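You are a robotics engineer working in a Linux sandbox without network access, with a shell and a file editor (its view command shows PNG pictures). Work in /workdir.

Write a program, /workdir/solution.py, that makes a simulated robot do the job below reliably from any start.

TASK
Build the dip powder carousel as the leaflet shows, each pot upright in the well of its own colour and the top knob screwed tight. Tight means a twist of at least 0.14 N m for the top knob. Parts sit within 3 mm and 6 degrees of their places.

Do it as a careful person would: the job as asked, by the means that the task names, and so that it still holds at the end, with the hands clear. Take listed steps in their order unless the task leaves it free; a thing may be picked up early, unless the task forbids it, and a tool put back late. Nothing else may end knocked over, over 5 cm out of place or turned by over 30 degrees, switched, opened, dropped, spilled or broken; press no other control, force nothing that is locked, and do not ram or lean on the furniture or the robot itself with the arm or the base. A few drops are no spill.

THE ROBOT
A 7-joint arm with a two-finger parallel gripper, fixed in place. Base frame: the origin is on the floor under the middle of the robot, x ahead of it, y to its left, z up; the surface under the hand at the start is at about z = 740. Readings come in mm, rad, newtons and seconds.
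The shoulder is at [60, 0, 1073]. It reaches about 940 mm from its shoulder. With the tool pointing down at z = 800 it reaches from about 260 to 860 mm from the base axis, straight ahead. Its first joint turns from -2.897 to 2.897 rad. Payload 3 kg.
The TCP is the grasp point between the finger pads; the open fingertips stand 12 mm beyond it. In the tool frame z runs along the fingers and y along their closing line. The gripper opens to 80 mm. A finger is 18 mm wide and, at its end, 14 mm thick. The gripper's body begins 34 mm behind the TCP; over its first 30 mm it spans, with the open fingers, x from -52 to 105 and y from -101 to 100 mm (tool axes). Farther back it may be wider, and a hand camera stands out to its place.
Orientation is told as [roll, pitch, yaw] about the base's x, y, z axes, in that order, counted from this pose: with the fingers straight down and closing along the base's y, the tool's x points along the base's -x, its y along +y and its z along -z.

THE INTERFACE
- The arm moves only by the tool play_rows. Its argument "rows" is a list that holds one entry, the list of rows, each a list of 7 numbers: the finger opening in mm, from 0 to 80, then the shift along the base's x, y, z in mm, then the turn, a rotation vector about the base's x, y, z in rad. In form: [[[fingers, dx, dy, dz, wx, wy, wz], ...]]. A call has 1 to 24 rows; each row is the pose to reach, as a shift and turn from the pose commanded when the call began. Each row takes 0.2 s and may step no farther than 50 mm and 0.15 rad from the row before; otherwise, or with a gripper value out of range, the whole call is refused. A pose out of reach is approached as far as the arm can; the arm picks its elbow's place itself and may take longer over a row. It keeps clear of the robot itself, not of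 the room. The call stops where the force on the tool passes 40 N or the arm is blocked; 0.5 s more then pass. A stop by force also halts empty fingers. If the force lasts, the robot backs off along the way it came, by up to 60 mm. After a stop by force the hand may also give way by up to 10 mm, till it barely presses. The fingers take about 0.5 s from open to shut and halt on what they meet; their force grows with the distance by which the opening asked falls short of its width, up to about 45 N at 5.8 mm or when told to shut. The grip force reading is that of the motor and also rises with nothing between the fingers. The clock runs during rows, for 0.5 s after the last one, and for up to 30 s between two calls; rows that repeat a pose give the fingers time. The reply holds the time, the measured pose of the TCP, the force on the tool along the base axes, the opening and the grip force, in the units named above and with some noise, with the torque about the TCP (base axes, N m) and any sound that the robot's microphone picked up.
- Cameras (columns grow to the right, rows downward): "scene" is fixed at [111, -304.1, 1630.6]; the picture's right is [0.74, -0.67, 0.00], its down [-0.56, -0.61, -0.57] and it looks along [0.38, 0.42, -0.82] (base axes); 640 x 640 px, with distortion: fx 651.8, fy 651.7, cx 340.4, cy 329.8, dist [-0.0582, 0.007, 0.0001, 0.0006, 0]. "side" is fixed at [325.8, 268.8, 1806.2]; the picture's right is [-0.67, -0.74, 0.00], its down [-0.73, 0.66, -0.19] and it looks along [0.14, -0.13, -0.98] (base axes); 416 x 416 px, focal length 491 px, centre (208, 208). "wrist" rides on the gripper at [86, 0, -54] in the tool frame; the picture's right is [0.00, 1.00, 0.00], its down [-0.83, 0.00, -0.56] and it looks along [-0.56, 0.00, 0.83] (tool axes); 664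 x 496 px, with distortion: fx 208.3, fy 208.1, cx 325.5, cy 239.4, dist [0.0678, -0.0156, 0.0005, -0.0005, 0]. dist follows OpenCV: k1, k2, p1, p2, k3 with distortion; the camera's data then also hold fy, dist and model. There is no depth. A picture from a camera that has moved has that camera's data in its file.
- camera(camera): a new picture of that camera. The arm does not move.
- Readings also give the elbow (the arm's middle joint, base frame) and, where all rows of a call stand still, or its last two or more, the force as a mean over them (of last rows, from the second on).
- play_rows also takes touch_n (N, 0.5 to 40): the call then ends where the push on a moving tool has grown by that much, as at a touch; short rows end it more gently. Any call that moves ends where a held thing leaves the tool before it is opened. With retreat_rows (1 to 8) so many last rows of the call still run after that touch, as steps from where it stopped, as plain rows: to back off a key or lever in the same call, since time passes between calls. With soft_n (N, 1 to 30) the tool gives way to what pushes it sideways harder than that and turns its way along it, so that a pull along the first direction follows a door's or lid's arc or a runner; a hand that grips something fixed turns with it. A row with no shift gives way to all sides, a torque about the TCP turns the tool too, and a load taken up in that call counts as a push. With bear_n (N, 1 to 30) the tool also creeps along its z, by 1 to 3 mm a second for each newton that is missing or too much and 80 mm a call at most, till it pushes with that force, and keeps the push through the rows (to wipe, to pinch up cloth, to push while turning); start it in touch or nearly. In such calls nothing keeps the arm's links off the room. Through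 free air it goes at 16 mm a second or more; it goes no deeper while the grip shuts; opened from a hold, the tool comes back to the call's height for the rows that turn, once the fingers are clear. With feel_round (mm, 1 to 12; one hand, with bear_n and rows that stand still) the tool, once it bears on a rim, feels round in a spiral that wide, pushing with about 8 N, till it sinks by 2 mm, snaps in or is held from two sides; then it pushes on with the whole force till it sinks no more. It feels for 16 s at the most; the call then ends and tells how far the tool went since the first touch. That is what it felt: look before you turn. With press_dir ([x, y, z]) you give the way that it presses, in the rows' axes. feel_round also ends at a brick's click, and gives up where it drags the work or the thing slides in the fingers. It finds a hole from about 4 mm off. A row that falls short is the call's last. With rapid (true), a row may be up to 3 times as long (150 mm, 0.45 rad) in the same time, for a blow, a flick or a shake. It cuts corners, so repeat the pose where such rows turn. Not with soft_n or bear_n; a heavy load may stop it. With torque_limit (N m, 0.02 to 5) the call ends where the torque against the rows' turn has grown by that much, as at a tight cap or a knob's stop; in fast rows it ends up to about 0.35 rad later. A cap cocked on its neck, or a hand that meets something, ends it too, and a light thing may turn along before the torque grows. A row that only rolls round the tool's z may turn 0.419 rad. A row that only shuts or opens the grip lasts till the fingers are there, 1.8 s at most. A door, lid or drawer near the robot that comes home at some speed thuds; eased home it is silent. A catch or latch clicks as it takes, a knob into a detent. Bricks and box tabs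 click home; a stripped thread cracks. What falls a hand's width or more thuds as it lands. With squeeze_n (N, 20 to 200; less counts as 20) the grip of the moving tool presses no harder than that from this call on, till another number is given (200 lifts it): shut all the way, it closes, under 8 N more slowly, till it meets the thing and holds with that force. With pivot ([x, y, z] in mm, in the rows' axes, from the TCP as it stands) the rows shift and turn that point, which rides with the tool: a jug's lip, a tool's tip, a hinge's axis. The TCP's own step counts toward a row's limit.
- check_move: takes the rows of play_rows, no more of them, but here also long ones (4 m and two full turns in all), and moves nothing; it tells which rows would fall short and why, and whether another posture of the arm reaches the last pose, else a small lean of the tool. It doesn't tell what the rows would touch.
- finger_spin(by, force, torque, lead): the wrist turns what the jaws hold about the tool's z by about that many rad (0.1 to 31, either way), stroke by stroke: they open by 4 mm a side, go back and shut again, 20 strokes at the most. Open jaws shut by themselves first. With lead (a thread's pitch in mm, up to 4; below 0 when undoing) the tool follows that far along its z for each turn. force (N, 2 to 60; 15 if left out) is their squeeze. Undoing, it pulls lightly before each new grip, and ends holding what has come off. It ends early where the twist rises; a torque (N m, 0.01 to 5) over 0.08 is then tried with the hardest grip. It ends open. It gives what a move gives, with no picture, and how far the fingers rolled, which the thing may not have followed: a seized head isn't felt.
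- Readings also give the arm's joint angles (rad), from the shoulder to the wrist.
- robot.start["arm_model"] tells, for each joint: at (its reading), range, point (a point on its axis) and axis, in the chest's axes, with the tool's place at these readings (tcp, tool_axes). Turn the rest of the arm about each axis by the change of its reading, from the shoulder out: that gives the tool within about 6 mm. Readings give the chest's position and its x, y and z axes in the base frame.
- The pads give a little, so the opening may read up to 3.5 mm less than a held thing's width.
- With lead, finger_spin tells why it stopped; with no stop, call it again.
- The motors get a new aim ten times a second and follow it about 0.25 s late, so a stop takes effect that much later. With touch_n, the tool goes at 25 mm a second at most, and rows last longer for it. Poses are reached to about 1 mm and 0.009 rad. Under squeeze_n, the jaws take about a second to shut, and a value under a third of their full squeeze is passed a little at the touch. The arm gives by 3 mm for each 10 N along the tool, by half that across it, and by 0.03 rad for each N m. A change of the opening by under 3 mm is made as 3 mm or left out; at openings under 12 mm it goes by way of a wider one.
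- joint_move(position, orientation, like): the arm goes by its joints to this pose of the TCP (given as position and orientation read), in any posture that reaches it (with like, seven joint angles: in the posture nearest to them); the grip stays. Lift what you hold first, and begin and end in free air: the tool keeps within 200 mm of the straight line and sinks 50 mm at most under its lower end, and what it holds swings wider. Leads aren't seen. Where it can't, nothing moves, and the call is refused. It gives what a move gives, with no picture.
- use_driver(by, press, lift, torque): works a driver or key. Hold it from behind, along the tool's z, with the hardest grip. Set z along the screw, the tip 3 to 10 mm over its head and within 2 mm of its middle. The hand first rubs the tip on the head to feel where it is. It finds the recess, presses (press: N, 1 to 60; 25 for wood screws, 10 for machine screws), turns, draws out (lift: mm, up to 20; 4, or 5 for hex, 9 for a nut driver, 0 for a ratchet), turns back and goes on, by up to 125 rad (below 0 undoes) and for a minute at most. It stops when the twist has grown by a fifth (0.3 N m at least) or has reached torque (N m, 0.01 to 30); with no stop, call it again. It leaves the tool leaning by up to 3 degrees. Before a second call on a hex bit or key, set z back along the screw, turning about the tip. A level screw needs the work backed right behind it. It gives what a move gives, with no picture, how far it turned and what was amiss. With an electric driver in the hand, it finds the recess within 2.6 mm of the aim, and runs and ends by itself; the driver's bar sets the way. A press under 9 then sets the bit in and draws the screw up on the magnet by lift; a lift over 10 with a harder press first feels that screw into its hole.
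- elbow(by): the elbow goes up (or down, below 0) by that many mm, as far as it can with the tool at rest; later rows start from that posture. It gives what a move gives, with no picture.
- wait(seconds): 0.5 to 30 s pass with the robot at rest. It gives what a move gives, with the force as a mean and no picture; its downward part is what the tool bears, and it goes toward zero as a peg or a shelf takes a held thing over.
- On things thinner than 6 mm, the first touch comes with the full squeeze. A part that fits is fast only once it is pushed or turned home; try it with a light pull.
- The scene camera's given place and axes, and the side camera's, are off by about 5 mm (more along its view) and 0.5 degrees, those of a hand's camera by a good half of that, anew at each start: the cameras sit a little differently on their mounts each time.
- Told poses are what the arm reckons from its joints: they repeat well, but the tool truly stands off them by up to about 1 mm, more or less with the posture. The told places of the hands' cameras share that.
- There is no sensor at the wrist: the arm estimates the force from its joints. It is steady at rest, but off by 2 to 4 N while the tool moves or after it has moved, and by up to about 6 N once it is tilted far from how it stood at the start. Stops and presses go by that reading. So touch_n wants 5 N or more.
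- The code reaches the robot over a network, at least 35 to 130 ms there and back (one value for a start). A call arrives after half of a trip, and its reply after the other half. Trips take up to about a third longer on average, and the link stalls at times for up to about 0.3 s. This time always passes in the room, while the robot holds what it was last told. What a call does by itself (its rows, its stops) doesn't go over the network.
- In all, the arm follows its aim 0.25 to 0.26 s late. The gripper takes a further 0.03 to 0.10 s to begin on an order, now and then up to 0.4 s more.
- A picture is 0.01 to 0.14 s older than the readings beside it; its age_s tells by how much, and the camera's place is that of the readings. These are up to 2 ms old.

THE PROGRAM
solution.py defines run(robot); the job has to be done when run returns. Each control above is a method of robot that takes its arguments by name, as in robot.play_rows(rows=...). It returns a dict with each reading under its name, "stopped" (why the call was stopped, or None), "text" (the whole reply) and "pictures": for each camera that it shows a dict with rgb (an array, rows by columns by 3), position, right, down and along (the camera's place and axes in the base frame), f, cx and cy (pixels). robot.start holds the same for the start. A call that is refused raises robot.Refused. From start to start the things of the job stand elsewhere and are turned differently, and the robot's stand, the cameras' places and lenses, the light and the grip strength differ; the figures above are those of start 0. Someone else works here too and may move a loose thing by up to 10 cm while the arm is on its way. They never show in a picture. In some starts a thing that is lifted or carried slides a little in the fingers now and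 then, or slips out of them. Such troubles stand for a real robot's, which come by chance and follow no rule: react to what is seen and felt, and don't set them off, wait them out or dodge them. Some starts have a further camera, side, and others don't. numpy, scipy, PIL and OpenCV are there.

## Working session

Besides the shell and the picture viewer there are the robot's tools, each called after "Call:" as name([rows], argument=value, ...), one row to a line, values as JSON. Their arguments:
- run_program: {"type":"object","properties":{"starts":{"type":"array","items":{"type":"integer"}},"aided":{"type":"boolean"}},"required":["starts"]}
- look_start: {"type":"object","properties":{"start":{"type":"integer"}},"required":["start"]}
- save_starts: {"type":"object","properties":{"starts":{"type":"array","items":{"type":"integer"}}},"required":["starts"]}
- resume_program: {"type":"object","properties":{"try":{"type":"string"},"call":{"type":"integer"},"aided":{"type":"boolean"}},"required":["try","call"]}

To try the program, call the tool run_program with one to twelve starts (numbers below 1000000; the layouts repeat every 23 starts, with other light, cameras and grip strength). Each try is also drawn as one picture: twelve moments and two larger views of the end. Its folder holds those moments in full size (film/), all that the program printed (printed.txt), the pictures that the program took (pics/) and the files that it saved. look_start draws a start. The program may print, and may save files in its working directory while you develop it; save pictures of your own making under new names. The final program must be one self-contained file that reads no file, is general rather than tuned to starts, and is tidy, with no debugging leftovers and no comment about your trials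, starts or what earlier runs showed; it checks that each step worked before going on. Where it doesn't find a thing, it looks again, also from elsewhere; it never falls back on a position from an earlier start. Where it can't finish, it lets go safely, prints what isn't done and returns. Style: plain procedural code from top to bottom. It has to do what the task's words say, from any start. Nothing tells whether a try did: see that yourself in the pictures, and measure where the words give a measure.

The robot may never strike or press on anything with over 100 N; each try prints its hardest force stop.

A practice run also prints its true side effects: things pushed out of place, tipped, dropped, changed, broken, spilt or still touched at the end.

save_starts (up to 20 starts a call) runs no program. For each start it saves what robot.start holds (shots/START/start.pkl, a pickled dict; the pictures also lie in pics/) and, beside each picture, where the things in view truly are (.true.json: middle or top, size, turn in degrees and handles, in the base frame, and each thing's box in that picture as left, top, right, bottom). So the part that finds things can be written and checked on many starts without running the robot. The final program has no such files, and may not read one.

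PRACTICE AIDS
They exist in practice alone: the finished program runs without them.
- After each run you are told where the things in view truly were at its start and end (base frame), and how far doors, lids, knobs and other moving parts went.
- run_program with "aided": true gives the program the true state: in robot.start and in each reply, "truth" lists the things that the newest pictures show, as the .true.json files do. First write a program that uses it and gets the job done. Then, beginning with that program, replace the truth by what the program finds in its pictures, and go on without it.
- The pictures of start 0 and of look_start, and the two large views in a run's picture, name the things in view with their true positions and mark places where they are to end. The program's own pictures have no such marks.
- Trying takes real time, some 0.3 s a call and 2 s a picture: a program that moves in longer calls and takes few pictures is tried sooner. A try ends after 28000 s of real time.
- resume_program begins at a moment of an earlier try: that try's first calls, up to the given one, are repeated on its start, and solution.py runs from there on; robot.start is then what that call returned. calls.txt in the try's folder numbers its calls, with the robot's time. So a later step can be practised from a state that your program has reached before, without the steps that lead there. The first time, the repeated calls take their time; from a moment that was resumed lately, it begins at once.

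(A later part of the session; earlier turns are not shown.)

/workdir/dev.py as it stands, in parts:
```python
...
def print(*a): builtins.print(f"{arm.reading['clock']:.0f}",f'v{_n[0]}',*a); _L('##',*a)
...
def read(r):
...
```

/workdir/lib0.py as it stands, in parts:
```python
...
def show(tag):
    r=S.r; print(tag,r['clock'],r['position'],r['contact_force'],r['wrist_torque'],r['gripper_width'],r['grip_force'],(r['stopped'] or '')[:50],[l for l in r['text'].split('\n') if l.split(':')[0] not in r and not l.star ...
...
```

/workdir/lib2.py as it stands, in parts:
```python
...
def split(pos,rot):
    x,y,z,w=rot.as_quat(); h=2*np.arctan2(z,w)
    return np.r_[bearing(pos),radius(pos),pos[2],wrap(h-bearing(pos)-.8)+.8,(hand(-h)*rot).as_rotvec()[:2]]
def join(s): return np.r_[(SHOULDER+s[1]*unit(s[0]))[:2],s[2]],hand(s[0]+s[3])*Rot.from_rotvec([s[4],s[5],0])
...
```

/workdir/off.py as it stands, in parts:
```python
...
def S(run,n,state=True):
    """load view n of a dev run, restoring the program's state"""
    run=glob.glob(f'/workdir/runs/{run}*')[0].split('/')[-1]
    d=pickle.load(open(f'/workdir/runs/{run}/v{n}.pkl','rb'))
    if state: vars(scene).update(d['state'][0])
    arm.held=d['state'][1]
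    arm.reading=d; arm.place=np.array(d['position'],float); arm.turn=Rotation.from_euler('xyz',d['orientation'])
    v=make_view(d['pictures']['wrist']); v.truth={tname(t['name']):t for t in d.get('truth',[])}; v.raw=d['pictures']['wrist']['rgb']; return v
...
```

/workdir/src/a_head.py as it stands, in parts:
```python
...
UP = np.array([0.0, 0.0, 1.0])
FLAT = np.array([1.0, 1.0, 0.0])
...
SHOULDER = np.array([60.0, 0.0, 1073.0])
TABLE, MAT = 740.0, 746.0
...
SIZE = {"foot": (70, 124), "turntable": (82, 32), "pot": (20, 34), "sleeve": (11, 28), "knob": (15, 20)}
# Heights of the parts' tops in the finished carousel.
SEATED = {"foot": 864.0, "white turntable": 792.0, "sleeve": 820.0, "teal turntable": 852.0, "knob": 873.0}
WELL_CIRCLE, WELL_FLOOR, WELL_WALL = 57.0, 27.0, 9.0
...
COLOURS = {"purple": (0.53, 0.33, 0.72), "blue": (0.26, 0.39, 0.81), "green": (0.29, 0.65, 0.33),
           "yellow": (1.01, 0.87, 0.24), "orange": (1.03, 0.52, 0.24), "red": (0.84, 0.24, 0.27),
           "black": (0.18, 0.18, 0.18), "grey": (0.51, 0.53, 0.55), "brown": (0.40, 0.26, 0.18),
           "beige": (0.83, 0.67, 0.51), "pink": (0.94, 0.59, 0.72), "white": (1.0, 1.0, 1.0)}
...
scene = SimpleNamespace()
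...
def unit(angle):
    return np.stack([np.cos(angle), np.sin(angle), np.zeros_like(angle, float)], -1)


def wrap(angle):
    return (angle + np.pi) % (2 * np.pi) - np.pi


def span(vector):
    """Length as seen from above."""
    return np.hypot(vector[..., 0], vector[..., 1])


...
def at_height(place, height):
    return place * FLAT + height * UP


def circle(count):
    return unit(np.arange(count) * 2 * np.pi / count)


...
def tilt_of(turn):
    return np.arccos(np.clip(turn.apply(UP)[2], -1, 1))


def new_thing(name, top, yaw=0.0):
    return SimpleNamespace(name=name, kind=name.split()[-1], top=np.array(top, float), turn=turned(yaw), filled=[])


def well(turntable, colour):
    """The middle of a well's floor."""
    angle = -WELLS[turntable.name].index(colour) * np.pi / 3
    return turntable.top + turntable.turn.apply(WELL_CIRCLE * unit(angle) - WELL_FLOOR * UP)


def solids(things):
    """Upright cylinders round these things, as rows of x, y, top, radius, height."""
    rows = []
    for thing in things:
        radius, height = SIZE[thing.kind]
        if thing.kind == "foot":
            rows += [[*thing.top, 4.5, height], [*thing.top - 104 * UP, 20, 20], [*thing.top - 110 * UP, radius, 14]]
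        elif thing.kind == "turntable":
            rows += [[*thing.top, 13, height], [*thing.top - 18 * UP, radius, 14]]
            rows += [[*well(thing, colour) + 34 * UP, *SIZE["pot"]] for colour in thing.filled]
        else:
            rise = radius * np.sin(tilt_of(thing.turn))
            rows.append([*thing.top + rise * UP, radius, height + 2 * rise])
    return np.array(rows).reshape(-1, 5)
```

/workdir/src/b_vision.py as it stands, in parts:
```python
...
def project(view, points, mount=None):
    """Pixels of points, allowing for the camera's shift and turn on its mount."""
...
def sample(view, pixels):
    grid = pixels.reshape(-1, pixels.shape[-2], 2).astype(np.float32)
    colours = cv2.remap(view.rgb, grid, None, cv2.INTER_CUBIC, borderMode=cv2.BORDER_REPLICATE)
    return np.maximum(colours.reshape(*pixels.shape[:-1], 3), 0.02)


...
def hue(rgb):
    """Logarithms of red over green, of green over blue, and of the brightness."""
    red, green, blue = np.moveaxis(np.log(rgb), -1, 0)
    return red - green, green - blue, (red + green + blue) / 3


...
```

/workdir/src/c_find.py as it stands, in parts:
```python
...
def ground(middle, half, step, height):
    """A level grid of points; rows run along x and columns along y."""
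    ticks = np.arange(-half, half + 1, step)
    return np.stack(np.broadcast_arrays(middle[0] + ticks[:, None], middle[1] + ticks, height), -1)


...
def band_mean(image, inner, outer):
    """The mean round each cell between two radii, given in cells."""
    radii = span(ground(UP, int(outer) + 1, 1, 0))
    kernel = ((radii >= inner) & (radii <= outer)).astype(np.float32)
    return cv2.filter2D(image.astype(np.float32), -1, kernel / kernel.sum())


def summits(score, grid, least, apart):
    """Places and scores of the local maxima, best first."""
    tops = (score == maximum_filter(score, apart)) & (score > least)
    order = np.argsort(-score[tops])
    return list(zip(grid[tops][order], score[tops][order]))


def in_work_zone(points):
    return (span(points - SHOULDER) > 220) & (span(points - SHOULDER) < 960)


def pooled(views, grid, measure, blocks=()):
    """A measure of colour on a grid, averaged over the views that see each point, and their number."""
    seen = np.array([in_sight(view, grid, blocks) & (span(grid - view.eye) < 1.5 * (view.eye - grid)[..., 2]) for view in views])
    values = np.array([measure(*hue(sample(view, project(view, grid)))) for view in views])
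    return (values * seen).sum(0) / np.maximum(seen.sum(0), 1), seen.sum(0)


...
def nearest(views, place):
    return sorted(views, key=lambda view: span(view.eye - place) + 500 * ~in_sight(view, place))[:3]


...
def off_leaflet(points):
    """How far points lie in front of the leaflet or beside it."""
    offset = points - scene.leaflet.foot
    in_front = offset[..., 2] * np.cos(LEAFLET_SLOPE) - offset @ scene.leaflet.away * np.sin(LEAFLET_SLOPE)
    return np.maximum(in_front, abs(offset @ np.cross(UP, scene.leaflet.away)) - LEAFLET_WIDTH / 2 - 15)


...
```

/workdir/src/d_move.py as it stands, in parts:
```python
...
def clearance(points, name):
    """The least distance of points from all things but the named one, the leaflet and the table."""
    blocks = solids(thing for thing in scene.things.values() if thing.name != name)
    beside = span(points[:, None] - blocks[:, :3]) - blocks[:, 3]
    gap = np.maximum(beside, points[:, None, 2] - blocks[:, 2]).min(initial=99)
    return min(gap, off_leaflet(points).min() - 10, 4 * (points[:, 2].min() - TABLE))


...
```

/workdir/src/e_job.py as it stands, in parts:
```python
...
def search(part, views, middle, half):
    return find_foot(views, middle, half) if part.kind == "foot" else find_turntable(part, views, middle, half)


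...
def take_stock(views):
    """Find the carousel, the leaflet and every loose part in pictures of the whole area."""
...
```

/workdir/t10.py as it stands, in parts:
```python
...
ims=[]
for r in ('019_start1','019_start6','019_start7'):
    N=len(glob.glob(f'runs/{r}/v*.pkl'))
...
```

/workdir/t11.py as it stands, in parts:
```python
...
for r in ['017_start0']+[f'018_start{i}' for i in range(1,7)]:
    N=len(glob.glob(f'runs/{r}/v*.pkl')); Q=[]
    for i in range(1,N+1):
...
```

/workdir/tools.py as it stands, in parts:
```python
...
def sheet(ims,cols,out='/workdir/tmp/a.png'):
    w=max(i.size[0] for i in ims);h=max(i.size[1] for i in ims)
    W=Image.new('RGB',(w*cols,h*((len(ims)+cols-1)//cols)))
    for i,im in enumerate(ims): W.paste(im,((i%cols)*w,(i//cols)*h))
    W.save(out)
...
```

```bash
cd /workdir && python - <<'EOF'
p='src/a_head.py'; s=open(p).read()
old=s[s.index("        else:\n            rise = radius"):s.index("    return np.array(rows).reshape(-1, 5)")]
s=s.replace(old,'''        else:
            tilt = tilt_of(thing.turn)
            rise = radius * np.sin(tilt) + height / 2 * abs(np.cos(tilt))
            spread = min(radius + height / 2 * np.sin(tilt), np.hypot(radius, height / 2))
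            rows.append([*middle_of(thing) + rise * UP, spread, 2 * rise])
''')
s=s.replace('''def well(turntable, colour):''','''def middle_of(thing):
    return thing.top - thing.turn.apply(SIZE[thing.kind][1] / 2 * UP)


def well(turntable, colour):''')
open(p,'w').write(s)
EOF
cat > fallen.py <<'EOF'
def pot_skin(colour):
    """Points on a pot about its middle, with their normals and the hues that they show."""
    rows = []
    for out in circle(12):
        white = [(20 * out + 14.5 * UP, out), (20 * out + 8.5 * UP, out), (18.3 * out + 17 * UP, UP)]
        tinted = [(19 * out + height * UP, out) for height in (3, -6, -14.5)]
        tinted += [(13.5 * out + 17 * UP, UP), (16.5 * out - 17 * UP, -UP)]
        rows += [[*point, *normal, *hue(np.array(COLOURS[shown])), shown == "white"]
                 for shown, points in (("white", white), (colour, tinted)) for point, normal in points]
    return np.array(rows)


def likeness(skin, middles, turns, views):
    """How well pots in these poses agree with the colours in the pictures."""
    points, normals = (np.einsum("nij,pj->npi", turns.as_matrix(), skin[:, k:k + 3]) for k in (0, 3))
    points, white = points + middles[:, None], skin[:, 9]
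    agreed, weights = 0, 0
    for view in views:
        rays = view.eye - points
        weight = ((normals * rays).sum(-1) / np.linalg.norm(rays, axis=-1) - 0.1).clip(0) * (normals[..., 2] > -0.3)
        errors = np.stack(hue(sample(view, project(view, points))), -1) - skin[:, 6:9]
        errors[..., 2] -= 0.3 * normals[..., 2]
        light = (errors[..., 2] * weight).sum(1) / weight.sum(1)
        errors[..., 2] -= light.clip(-0.9, -0.2)[:, None]
        slack = np.c_[0.1 + 0.3 * span(skin[:, 6:9]), 0.1 + 0.3 * span(skin[:, 6:9]), np.full(len(skin), 0.4)]
        agreed, weights = agreed + weight / (1 + ((errors / slack) ** 4).sum(-1)), weights + weight
    parts = [(agreed * part).sum(1) / ((weights * part).sum(1) + 1) for part in (white, 1 - white)]
    share = ((weights * white).sum(1) / weights.sum(1)).clip(0.05, 0.5)
    return (parts[0] + 1e-3) ** share * (parts[1] + 1e-3) ** (1 - share)


def fit_fallen(name, place, views, spread):
    """The pot as it would best lie or stand on its lid near a place, by a narrowing random search."""
    random, skin, fits = np.random.default_rng(0), pot_skin(name.split()[0]), []
    for tilt, rise in ((np.pi / 2, 20), (np.pi, 17)):
        poses = np.c_[np.tile(at_height(place, TABLE + 3 + rise), (24, 1)), np.arange(24) * np.pi / 12]
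        for scale in 0.55 ** np.arange(6):
            poses = np.repeat(poses, 10, 0) + scale * random.normal(size=(240, 4)) * [spread, spread, 2, 0.3]
            poses[:, 2] = poses[:, 2].clip(TABLE + rise, MAT + rise)
            turns = Rotation.from_euler("yz", np.c_[np.full(240, tilt), poses[:, 3]])
            scores = likeness(skin, poses[:, :3], turns, views)
            best = np.argsort(-scores)[:24]
            poses = poses[best]
        pot = new_thing(name, poses[0, :3] + turns[best[0]].apply(17 * UP))
        pot.turn, pot.support = turns[best[0]], scores.max()
        fits.append(pot)
    return max(fits, key=lambda pot: pot.support)


def find_fallen(name, views, middle, half):
    """Search for a pot that lies on its side or stands on its lid."""
    grid = ground(middle, half, 4, TABLE + 38)
    blocks = solids(scene.things.values())
    free = in_work_zone(grid) & (off_leaflet(grid) > 15) & (span(grid[..., None, :] - blocks[:, :3]) > blocks[:, 3] + 4).all(-1)
    places = []
    for colour, count in ((name.split()[0], 4), ("white", 6)):
        share, _ = pooled(views, grid, partial(looks, colour))
        places += summits((band_mean(share * free, 0, 3) - band_mean(share * free, 7, 10)) * free, grid, 0.1, 9)[:count]
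    pots = [fit_fallen(name, place, nearest(views, place), 9) for place, _ in places]
    return max(pots, key=lambda pot: pot.support, default=None)
from functools import partial
def looks(colour, rg, gb, light):
    wanted = hue(0.75 * np.array(COLOURS[colour]))
    slack = 0.1 + 0.3 * np.hypot(*wanted[:2])
    return np.exp(-((rg - wanted[0]) / slack) ** 2 - ((gb - wanted[1]) / slack) ** 2 - ((light - wanted[2]) / 0.6) ** 2)
EOF
cat > t12.py <<'EOF'
from off import *
import off,sys
exec(open('fallen.py').read())
for r in ('019_start1','019_start6','019_start7'):
  N=len(glob.glob(f'runs/{r}/v*.pkl'))
  for a in (N-17,N-8)[:int(sys.argv[1])]:
    S(r,30); vs=[S(r,i,False) for i in range(a,a+9)]
    T={}
    for v in vs: T.update(v.truth)
    scene.done={'foot','white turntable'}
    take_stock(vs)
    print(r,a,'false upright',[k for k,t in scene.things.items() if k in T and (T[k]['tilt']>25 or span(t.top-T[k]['centre'])>8)],'missed',[k for k,t in T.items() if t['tilt']<25 and k not in scene.things])
    for k,t in T.items():
        if 'pot' in k and t['centre'][2]>700 and (t['tilt']>25 or k=='pink pot'):
            t0=time.time(); f=find_fallen(k,vs,SHOULDER+550*unit(scene.middle),600)
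            ax=f.turn.apply(UP)
            print('  ',k,t['tilt'],t['yaw'],'->',(middle_of(f)-t['centre']).round(1),round(np.degrees(tilt_of(f.turn))),round(np.degrees(np.arctan2(ax[1],ax[0]))),round(f.support,2),round(time.time()-t0,1))
EOF
python t12.py 1
```

```text
019_start1 61 false upright ['grey pot', 'white pot', 'black pot'] missed []
   yellow pot 90 110.0 -> [ 0.5  0.5 -0.8] 90 19 0.76 2.4
   green pot 90 -110.0 -> [-1.8  0.2 -0. ] 90 158 0.7 2.1
   purple pot 90 36.0 -> [0.3 0.1 0. ] 90 -55 0.69 2.2
   white pot 90 -114.0 -> [ 25.4 302.5   2.9] 90 -177 0.03 2.4
   pink pot 0 -47.0 -> [310.  -34.8  -1.7] 90 -75 0.33 2.1
   brown pot 90 17.0 -> [ 0.5 -0.4  0.5] 90 -76 0.65 3.3
   grey pot 90 -121.0 -> [284.2  67.3  -1.7] 90 87 0.51 2.2
   black pot 90 -131.0 -> [192.5 229.7  -5. ] 90 -165 0.19 2.3
019_start6 60 false upright ['white pot', 'grey pot'] missed []
   red pot 90 -125.0 -> [-0.5  2.6 -0.3] 90 144 0.81 2.2
   yellow pot 90 -125.0 -> [-0.7  0.8  0.2] 90 143 0.68 2.6
   blue pot 90 40.0 -> [0.4 1.3 1.8] 90 139 0.5 1.9
   white pot 180 -179.0 -> [245.9 234.7   1.8] 90 -21 0.03 2.5
   pink pot 0 -45.0 -> [378.1 -98.2  -1.5] 90 -85 0.33 2.2
   brown pot 90 -135.0 -> [-0.7 -0.2  0.7] 90 -42 0.79 3.7
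   grey pot 180 100.0 -> [  62.9 -237.3    0.8] 180 122 0.63 2.7
019_start7 63 false upright ['grey pot', 'white pot'] missed []
   red pot 90 -135.0 -> [ 0.3 -0.6  0. ] 90 135 0.71 2.5
   yellow pot 90 -141.0 -> [-0.4 -0.1 -2.6] 90 132 0.7 2.8
   green pot 90 -66.0 -> [-1.2 -0.2  3. ] 90 -155 0.65 2.2
   purple pot 180 110.0 -> [ 1.7 -0.6  0. ] 180 -157 0.66 2.2
   white pot 90 -76.0 -> [-0.1  2.   0. ] 90 20 0.03 2.3
   pink pot 0 -45.0 -> [-2.6  3.3 -0.8] 90 165 0.49 2.4
   beige pot 90 -28.0 -> [322.9 114.    0.9] 90 39 0.78 3.6
   brown pot 90 -107.0 -> [-0.  -2.1  1.8] 90 -17 0.52 3.6
   grey pot 90 61.0 -> [ 54.4 341.   -1.6] 180 -32 0.72 3.3
   black pot 90 -60.0 -> [-0.7  3.  -1.2] 90 28 0.55 2.5
```

```bash
cd /workdir && cat > fallen.py <<'EOF'
def pot_skin(colour):
    """Points on a pot about its middle, with their normals, their hues and their part: lid, body or beside the lid."""
    rows = []
    for out in circle(12):
        lid = [(20 * out + 14.5 * UP, out), (20 * out + 8.5 * UP, out), (18.3 * out + 17 * UP, UP)]
        body = [(19 * out + height * UP, out) for height in (3, -6, -14.5)]
        body += [(13.5 * out + 17 * UP, UP), (16.5 * out - 17 * UP, -UP)]
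        for part, (shown, points) in enumerate((("white", lid), (colour, body), ("white", [(25 * out + 11.5 * UP, out)]))):
            rows += [[*point, *normal, *hue(np.array(COLOURS[shown])), part] for point, normal in points]
    return np.array(rows)


def likeness(skin, middles, turns, views):
    """How well pots in these poses agree with the colours in the pictures."""
    points, normals = (np.einsum("nij,pj->npi", turns.as_matrix(), skin[:, k:k + 3]) for k in (0, 3))
    points, parts = points + middles[:, None], skin[:, 9:] == np.arange(3)
    slack = 0.1 + 0.3 * span(skin[:, 6:9])[:, None] * FLAT + 0.3 * UP
    agreed, weights = 0, 0
    for view in views:
        rays = view.eye - points
        facing = (normals * rays).sum(-1) / np.linalg.norm(rays, axis=-1)
        weight = (facing - 0.1).clip(0) * (normals[..., 2] > -0.3) * ~parts[:, 2]
        errors = np.stack(hue(sample(view, project(view, points))), -1) - skin[:, 6:9]
        errors[..., 2] -= 0.3 * normals[..., 2] * ~parts[:, 2]
        errors[..., 2] -= np.average(errors[..., 2], 1, weight).clip(-0.9, -0.2)[:, None]
        weight += (0.5 - abs(facing)).clip(0) * parts[:, 2]
        agreed, weights = agreed + weight / (1 + ((errors / slack) ** 4).sum(-1)), weights + weight
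    lid, body, beside = (agreed @ parts / (weights @ parts + 0.1)).T
    return np.sqrt(lid * body) * (1 - 0.6 * beside)


def fit_fallen(name, place, views, spread):
    """The pot as it would best lie or stand on its lid near a place, by a narrowing random search."""
    random, skin, fits = np.random.default_rng(0), pot_skin(name.split()[0]), []
    for tilt, rise in ((np.pi / 2, 20), (np.pi, 17)):
        poses = np.c_[np.tile(at_height(place, TABLE + 3 + rise), (24, 1)), np.arange(24) * np.pi / 12]
        for scale in 0.55 ** np.arange(6):
            poses = np.repeat(poses, 10, 0) + scale * random.normal(size=(240, 4)) * [spread, spread, 2, 0.3]
            poses[:, 2] = poses[:, 2].clip(TABLE + rise, MAT + rise)
            turns = Rotation.from_euler("yz", np.c_[np.full(240, tilt), poses[:, 3]])
            scores = likeness(skin, poses[:, :3], turns, views)
            best = np.argsort(-scores)[:24]
            poses = poses[best]
        pot = new_thing(name, poses[0, :3] + turns[best[0]].apply(17 * UP))
        pot.turn, pot.support = turns[best[0]], scores.max()
        fits.append(pot)
    return max(fits, key=lambda pot: pot.support)


def find_fallen(name, views, middle, half):
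    """Search for a pot that lies on its side or stands on its lid."""
    grid = ground(middle, half, 4, TABLE + 38)
    blocks = solids(scene.things.values())
    free = in_work_zone(grid) & (off_leaflet(grid) > 15) & (span(grid[..., None, :] - blocks[:, :3]) > blocks[:, 3] + 4).all(-1)
    places = []
    for colour, count in ((name.split()[0], 4), ("white", 6)):
        share, _ = pooled(views, grid, partial(looks, colour))
        places += summits((band_mean(share * free, 0, 3) - band_mean(share * free, 7, 10)) * free, grid, 0.1, 9)[:count]
    pots = [fit_fallen(name, place, nearest(views, place), 9) for place, _ in places]
    pots = [pot for pot in pots if clearance(middle_of(pot)[None], name) > 4]
    return max(pots, key=lambda pot: pot.support, default=None)
from functools import partial
def looks(colour, rg, gb, light):
    wanted = hue(0.75 * np.array(COLOURS[colour]))
    slack = 0.1 + 0.3 * np.hypot(*wanted[:2])
    return np.exp(-((rg - wanted[0]) / slack) ** 2 - ((gb - wanted[1]) / slack) ** 2 - ((light - wanted[2]) / 0.6) ** 2)
EOF
cat > t12.py <<'EOF'
from off import *
import off,sys
exec(open('fallen.py').read())
for r in ('019_start1','019_start6','019_start7'):
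  N=len(glob.glob(f'runs/{r}/v*.pkl'))
  for a in (N-17,N-8)[:int(sys.argv[1])]:
    S(r,30); vs=[S(r,i,False) for i in range(a,a+9)]
    T={}
    for v in vs: T.update(v.truth)
    scene.done={'foot','white turntable'}
    take_stock(vs)
    bad=[k for k,t in scene.things.items() if k in T and (T[k]['tilt']>25 or span(t.top-T[k]['centre'])>8)]
    lk=lambda t: likeness(pot_skin(t.name.split()[0]),middle_of(t)[None],Rotation.concatenate([t.turn]),nearest(vs,t.top))[0].round(2).item()
    print(r,a,'false',[(k,round(float(scene.things[k].support),2),lk(scene.things[k])) for k in bad if 'pot' in k],'true',[(round(float(t.support),2),lk(t)) for k,t in scene.things.items() if k not in bad and 'pot' in k],'missed',[k for k,t in T.items() if t['tilt']<25 and k not in scene.things])
    for k in bad: del scene.things[k]
    out=[]
    for k,t in T.items():
        if 'pot' in k and t['centre'][2]>700 and (t['tilt']>25 or k=='pink pot'):
            f=find_fallen(k,vs,SHOULDER+550*unit(scene.middle),600)
            if not f: out.append(k+' none'); continue
            ax=f.turn.apply(UP)
            out.append(f"{k[:-4]} {t['tilt']}/{round(np.degrees(tilt_of(f.turn)))} e{span(middle_of(f)-t['centre']):.0f} a{np.degrees(wrap(np.arctan2(ax[1],ax[0])-np.radians(t['yaw']-90))):.0f} s{f.support:.2f}")
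    print('   ','; '.join(out))
EOF
python t12.py 2
```

```text
019_start1 61 false [('grey pot', 0.54, 0.44), ('white pot', 0.58, 0.67), ('black pot', 0.52, 0.18)] true [(0.97, 0.69), (0.94, 0.59), (0.98, 0.75), (0.93, 0.67)] missed []
    yellow 90/90 e1 a-0 s0.76; green 90/90 e3 a-5 s0.65; purple 90/90 e0 a2 s0.69; white 90/90 e0 a-6 s0.81; pink 0/90 e146 a-164 s0.28; brown 90/90 e1 a-2 s0.65; grey 90/90 e2 a177 s0.76; black 90/90 e2 a-4 s0.64
019_start1 70 false [('grey pot', 0.54, 0.41), ('white pot', 0.55, 0.64)] true [(0.97, 0.57), (0.97, 0.75), (0.97, 0.49), (0.92, 0.7)] missed []
    yellow 90/90 e2 a-1 s0.76; green 90/90 e3 a-3 s0.79; purple 90/90 e3 a18 s0.60; white 90/90 e2 a86 s0.79; pink 0/90 e235 a-120 s0.34; brown 90/90 e103 a-164 s0.39; grey 90/90 e2 a179 s0.75; black 90/90 e1 a4 s0.66
019_start6 60 false [('white pot', 1.0, 0.85), ('grey pot', 0.59, 0.1)] true [(0.98, 0.69), (0.98, 0.71), (0.96, 0.55), (0.97, 0.8), (0.99, 0.57), (0.98, 0.48)] missed []
    red 90/90 e2 a-1 s0.75; yellow 90/90 e1 a-1 s0.68; blue 90/90 e3 a174 s0.57; white 180/90 e1 a146 s0.79; pink 0/90 e180 a-168 s0.27; brown 90/90 e1 a-178 s0.79; grey 180/90 e184 a-76 s0.77
019_start6 69 false [('white pot', 0.58, 0.15), ('grey pot', 0.77, 0.43)] true [(0.95, 0.75), (0.99, 0.69), (0.99, 0.54), (0.99, 0.84), (0.99, 0.54), (0.99, 0.45)] missed []
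    red 90/90 e1 a-3 s0.66; yellow 90/90 e1 a-1 s0.64; blue 90/90 e3 a167 s0.56; white 180/90 e3 a-31 s0.76; pink 0/90 e182 a-165 s0.27; brown 90/90 e1 a179 s0.71; grey 180/90 e188 a-95 s0.72
019_start7 63 false [('grey pot', 0.54, 0.42), ('white pot', 0.7, 0.19)] true [(0.9, 0.77), (0.95, 0.77), (0.96, 0.56)] missed []
    red 90/90 e1 a0 s0.64; yellow 90/90 e0 a1 s0.67; green 90/90 e1 a2 s0.64; purple 180/180 e3 a90 s0.43; white 90/90 e1 a-176 s0.79; pink 0/90 e318 a115 s0.31; beige 90/90 e357 a179 s0.74; brown 90/90 e2 a179 s0.50; grey 90/90 e108 a39 s0.64; black 90/90 e2 a-176 s0.54
019_start7 72 false [('white pot', 0.64, 0.48), ('grey pot', 0.56, 0.42)] true [(0.96, 0.74), (0.95, 0.79), (1.0, 0.46)] missed []
    red 90/90 e1 a0 s0.76; yellow 90/90 e0 a-2 s0.58; green 90/90 e2 a-1 s0.64; purple 180/180 e4 a8 s0.53; white 90/90 e2 a177 s0.84; pink 0/180 e11 a-64 s0.41; beige 90/90 e310 a173 s0.67; brown 90/90 e1 a178 s0.63; grey 90/90 e107 a46 s0.73; black 90/90 e1 a-180 s0.53
```

```bash
cd /workdir && cat > t13.py <<'EOF'
from off import *
from tools import sheet
from PIL import Image
exec(open('fallen.py').read())
ims=[]
for r,k in (('019_start7','beige pot'),('019_start7','grey pot'),('019_start6','grey pot'),('019_start6','blue pot'),('019_start6','brown pot')):
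    N=len(glob.glob(f'runs/{r}/v*.pkl')); a=N-17
    S(r,30); vs=[S(r,i,False) for i in range(a,a+9)]
    T={}
    for v in vs: T.update(v.truth)
    scene.done={'foot','white turntable'}
    take_stock(vs)
    for n in [n for n,t in scene.things.items() if 'pot' in n and t.support<.8]: del scene.things[n]
    f=find_fallen(k,vs,SHOULDER+550*unit(scene.middle),600)
    g=fit_fallen(k,np.array(T[k]['centre']),nearest(vs,np.array(T[k]['centre'])),5)
    print(k,f.support,g.support,middle_of(g)-T[k]['centre'],tilt_of(g.turn), off_leaflet(middle_of(f)))
    for v in nearest(vs,f.top)[:2]:
        sk=pot_skin(k.split()[0]); P=middle_of(f)+f.turn.apply(sk[:,:3]); Nn=f.turn.apply(sk[:,3:6]); vis=((v.eye-P)*Nn).sum(1)>0
        im=cv2.resize(np.ascontiguousarray(v.raw),None,fx=3,fy=3,interpolation=cv2.INTER_CUBIC)
        for p,part in zip(project(v,P)[vis],sk[vis,9]):
            if part<2: cv2.circle(im,tuple((p*3+1).round().astype(int)),1,((255,0,0),(0,255,0))[int(part)],-1)
        c=project(v,middle_of(f))*3; ims.append(Image.fromarray(im).crop((c[0]-100,c[1]-100,c[0]+100,c[1]+100)))
sheet(ims,5)
sup=[]
for r in ['017_start0']+[f'018_start{i}' for i in range(1,7)]:
    S(r,15); sup+=[(round(float(t.support),2),r[-1],n) for n,t in scene.things.items() if 'pot' in n]
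print(sorted(sup)[:8])
EOF
python t13.py
```

```text
beige pot 0.7382440145113931 0.7228394627176231 [-2.    0.95  1.32] 1.5707963267948966 29.306565038600027
grey pot 0.639124258263524 0.6122196053996932 [-0.15 -0.69  2.74] 1.5707963267948966 291.86003775540274
grey pot 0.555218785951956 0.5637448996710411 [ 3.68 -0.04  3.  ] 1.5707963267948963 253.09323341014658
blue pot 0.5733234665278686 0.574653751852306 [ 2.1  -1.13  1.79] 1.5707963267948963 28.53126337836474
brown pot 0.7891820484460125 0.7967823582506404 [-0.52  0.19  0.24] 1.5707963267948966 187.3288056888757
[(0.82, '0', 'orange pot'), (0.84, '0', 'blue pot'), (0.84, '0', 'white pot'), (0.85, '0', 'beige pot'), (0.88, '0', 'purple pot'), (0.88, '1', 'black pot'), (0.89, '3', 'white pot'), (0.9, '0', 'grey pot')]
```

View /workdir/tmp/a.png

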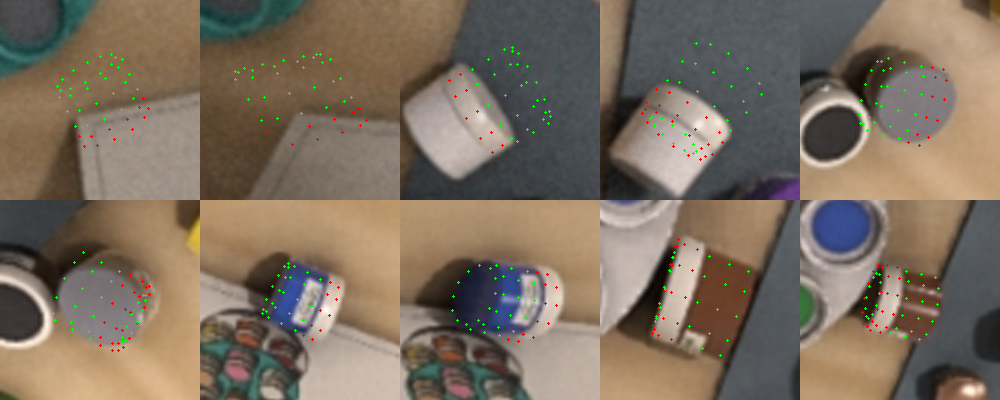

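```bash
cd /workdir && python - <<'EOF'
s=open('fallen.py').read()
new='''def pot_skin(colour):
    """Points on a pot about its middle, with their normals, their hues and whether they are of the white lid."""
    rows = []
    for out in circle(12):
        lid = [(19 * out + 14.5 * UP, out), (19 * out + 8.5 * UP, out), (18.3 * out + 16 * UP, UP)]
        body = [(18 * out + height * UP, out) for height in (3, -6, -14.5)]
        body += [(13.5 * out + 16 * UP, UP), (16.5 * out - 16 * UP, -UP)]
        for shown, points in (("white", lid), (colour, body)):
            rows += [[*point, *normal, *hue(np.array(COLOURS[shown])), points is lid] for point, normal in points]
    return np.array(rows)


def likeness(skin, middles, turns, views):
    """How well pots in these poses agree with the pictures, in their colours and in their silhouettes."""
    points, normals = (np.einsum("nij,pj->npi", turns.as_matrix(), skin[:, k:k + 3]) for k in (0, 3))
    points, parts = points + middles[:, None], skin[:, 9:] == [1, 0]
    slack = 0.08 + 0.3 * span(skin[:, 6:9])[:, None] * FLAT + 0.25 * UP
    sums = 0
    for view in views:
        rays = view.eye - points
        facing = (normals * rays).sum(-1) / np.linalg.norm(rays, axis=-1)
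        shown, beside = (np.stack(hue(sample(view, project(view, points + gap * normals))), -1) for gap in (0, 5))
        face, edge = (facing - 0.1).clip(0) * (normals[..., 2] > -0.3), (0.4 - abs(facing)).clip(0)
        errors = shown - skin[:, 6:9] - 0.3 * normals[..., 2:] * UP
        errors -= np.average(errors[..., 2], 1, face).clip(-0.9, -0.2)[:, None, None] * UP
        contrast = np.tanh(np.linalg.norm((shown - beside) * [5, 5, 3], axis=-1))
        sums += np.array([face / (1 + ((errors / slack) ** 4).sum(-1)), face, edge * contrast, edge]) @ parts
    colours, edges = sums[0] / (sums[1] + 0.1), sums[2] / (sums[3] + 0.1)
    return (colours ** (sums[1] / sums[1].sum(1, keepdims=True)).clip(0.15, 0.6)).prod(1) * np.sqrt(edges.prod(1))


'''
s=new+s[s.index('def fit_fallen'):]
open('fallen.py','w').write(s)
s=open('t12.py').read()
s=s.replace("""    print(r,a,'false'""","""    if 0: print(r,a,'false'""").replace("a{np.degrees(wrap(np.arctan2(ax[1],ax[0])-np.radians(t['yaw']-90))):.0f}","a{np.degrees(wrap(2*(np.arctan2(ax[1],ax[0])-np.radians(t['yaw']-90))))/2:.0f}")
open('t12.py','w').write(s)
EOF
python t12.py 2
```

```text
    yellow 90/90 e1 a-1 s0.72; green 90/90 e2 a-1 s0.58; purple 90/90 e1 a4 s0.58; white 90/90 e0 a2 s0.66; pink 0/90 e143 a14 s0.15; brown 90/90 e0 a-2 s0.53; grey 90/90 e1 a-2 s0.58; black 90/90 e2 a-4 s0.46
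    yellow 90/90 e0 a-2 s0.70; green 90/90 e2 a-2 s0.77; purple 90/90 e1 a2 s0.59; white 90/90 e2 a2 s0.63; pink 0/180 e473 a52 s0.29; brown 90/180 e182 a20 s0.24; grey 90/90 e2 a-1 s0.59; black 90/90 e1 a5 s0.48
    red 90/90 e1 a-0 s0.77; yellow 90/90 e1 a1 s0.56; blue 90/90 e1 a-1 s0.48; white 180/90 e1 a-63 s0.66; pink 0/90 e124 a-30 s0.14; brown 90/90 e1 a2 s0.68; grey 180/180 e247 a90 s0.37
    red 90/90 e1 a1 s0.68; yellow 90/90 e1 a-1 s0.52; blue 90/90 e2 a-1 s0.47; white 180/90 e2 a-77 s0.65; pink 0/90 e123 a-31 s0.14; brown 90/90 e1 a1 s0.59; grey 180/180 e1 a-6 s0.37
    red 90/90 e1 a2 s0.59; yellow 90/90 e1 a1 s0.57; green 90/90 e1 a2 s0.56; purple 180/180 e2 a88 s0.57; white 90/90 e1 a4 s0.61; pink 0/90 e131 a-28 s0.17; beige 90/90 e118 a-43 s0.38; brown 90/90 e1 a-2 s0.41; grey 90/90 e0 a-3 s0.42; black 90/90 e2 a-4 s0.39
    red 90/90 e1 a1 s0.72; yellow 90/90 e1 a-3 s0.54; green 90/90 e0 a0 s0.53; purple 180/180 e3 a69 s0.72; white 90/90 e2 a-3 s0.74; pink 0/180 e2 a40 s0.38; beige 90/180 e73 a-49 s0.38; brown 90/90 e2 a-2 s0.45; grey 90/90 e1 a-1 s0.51; black 90/90 e3 a7 s0.38
```

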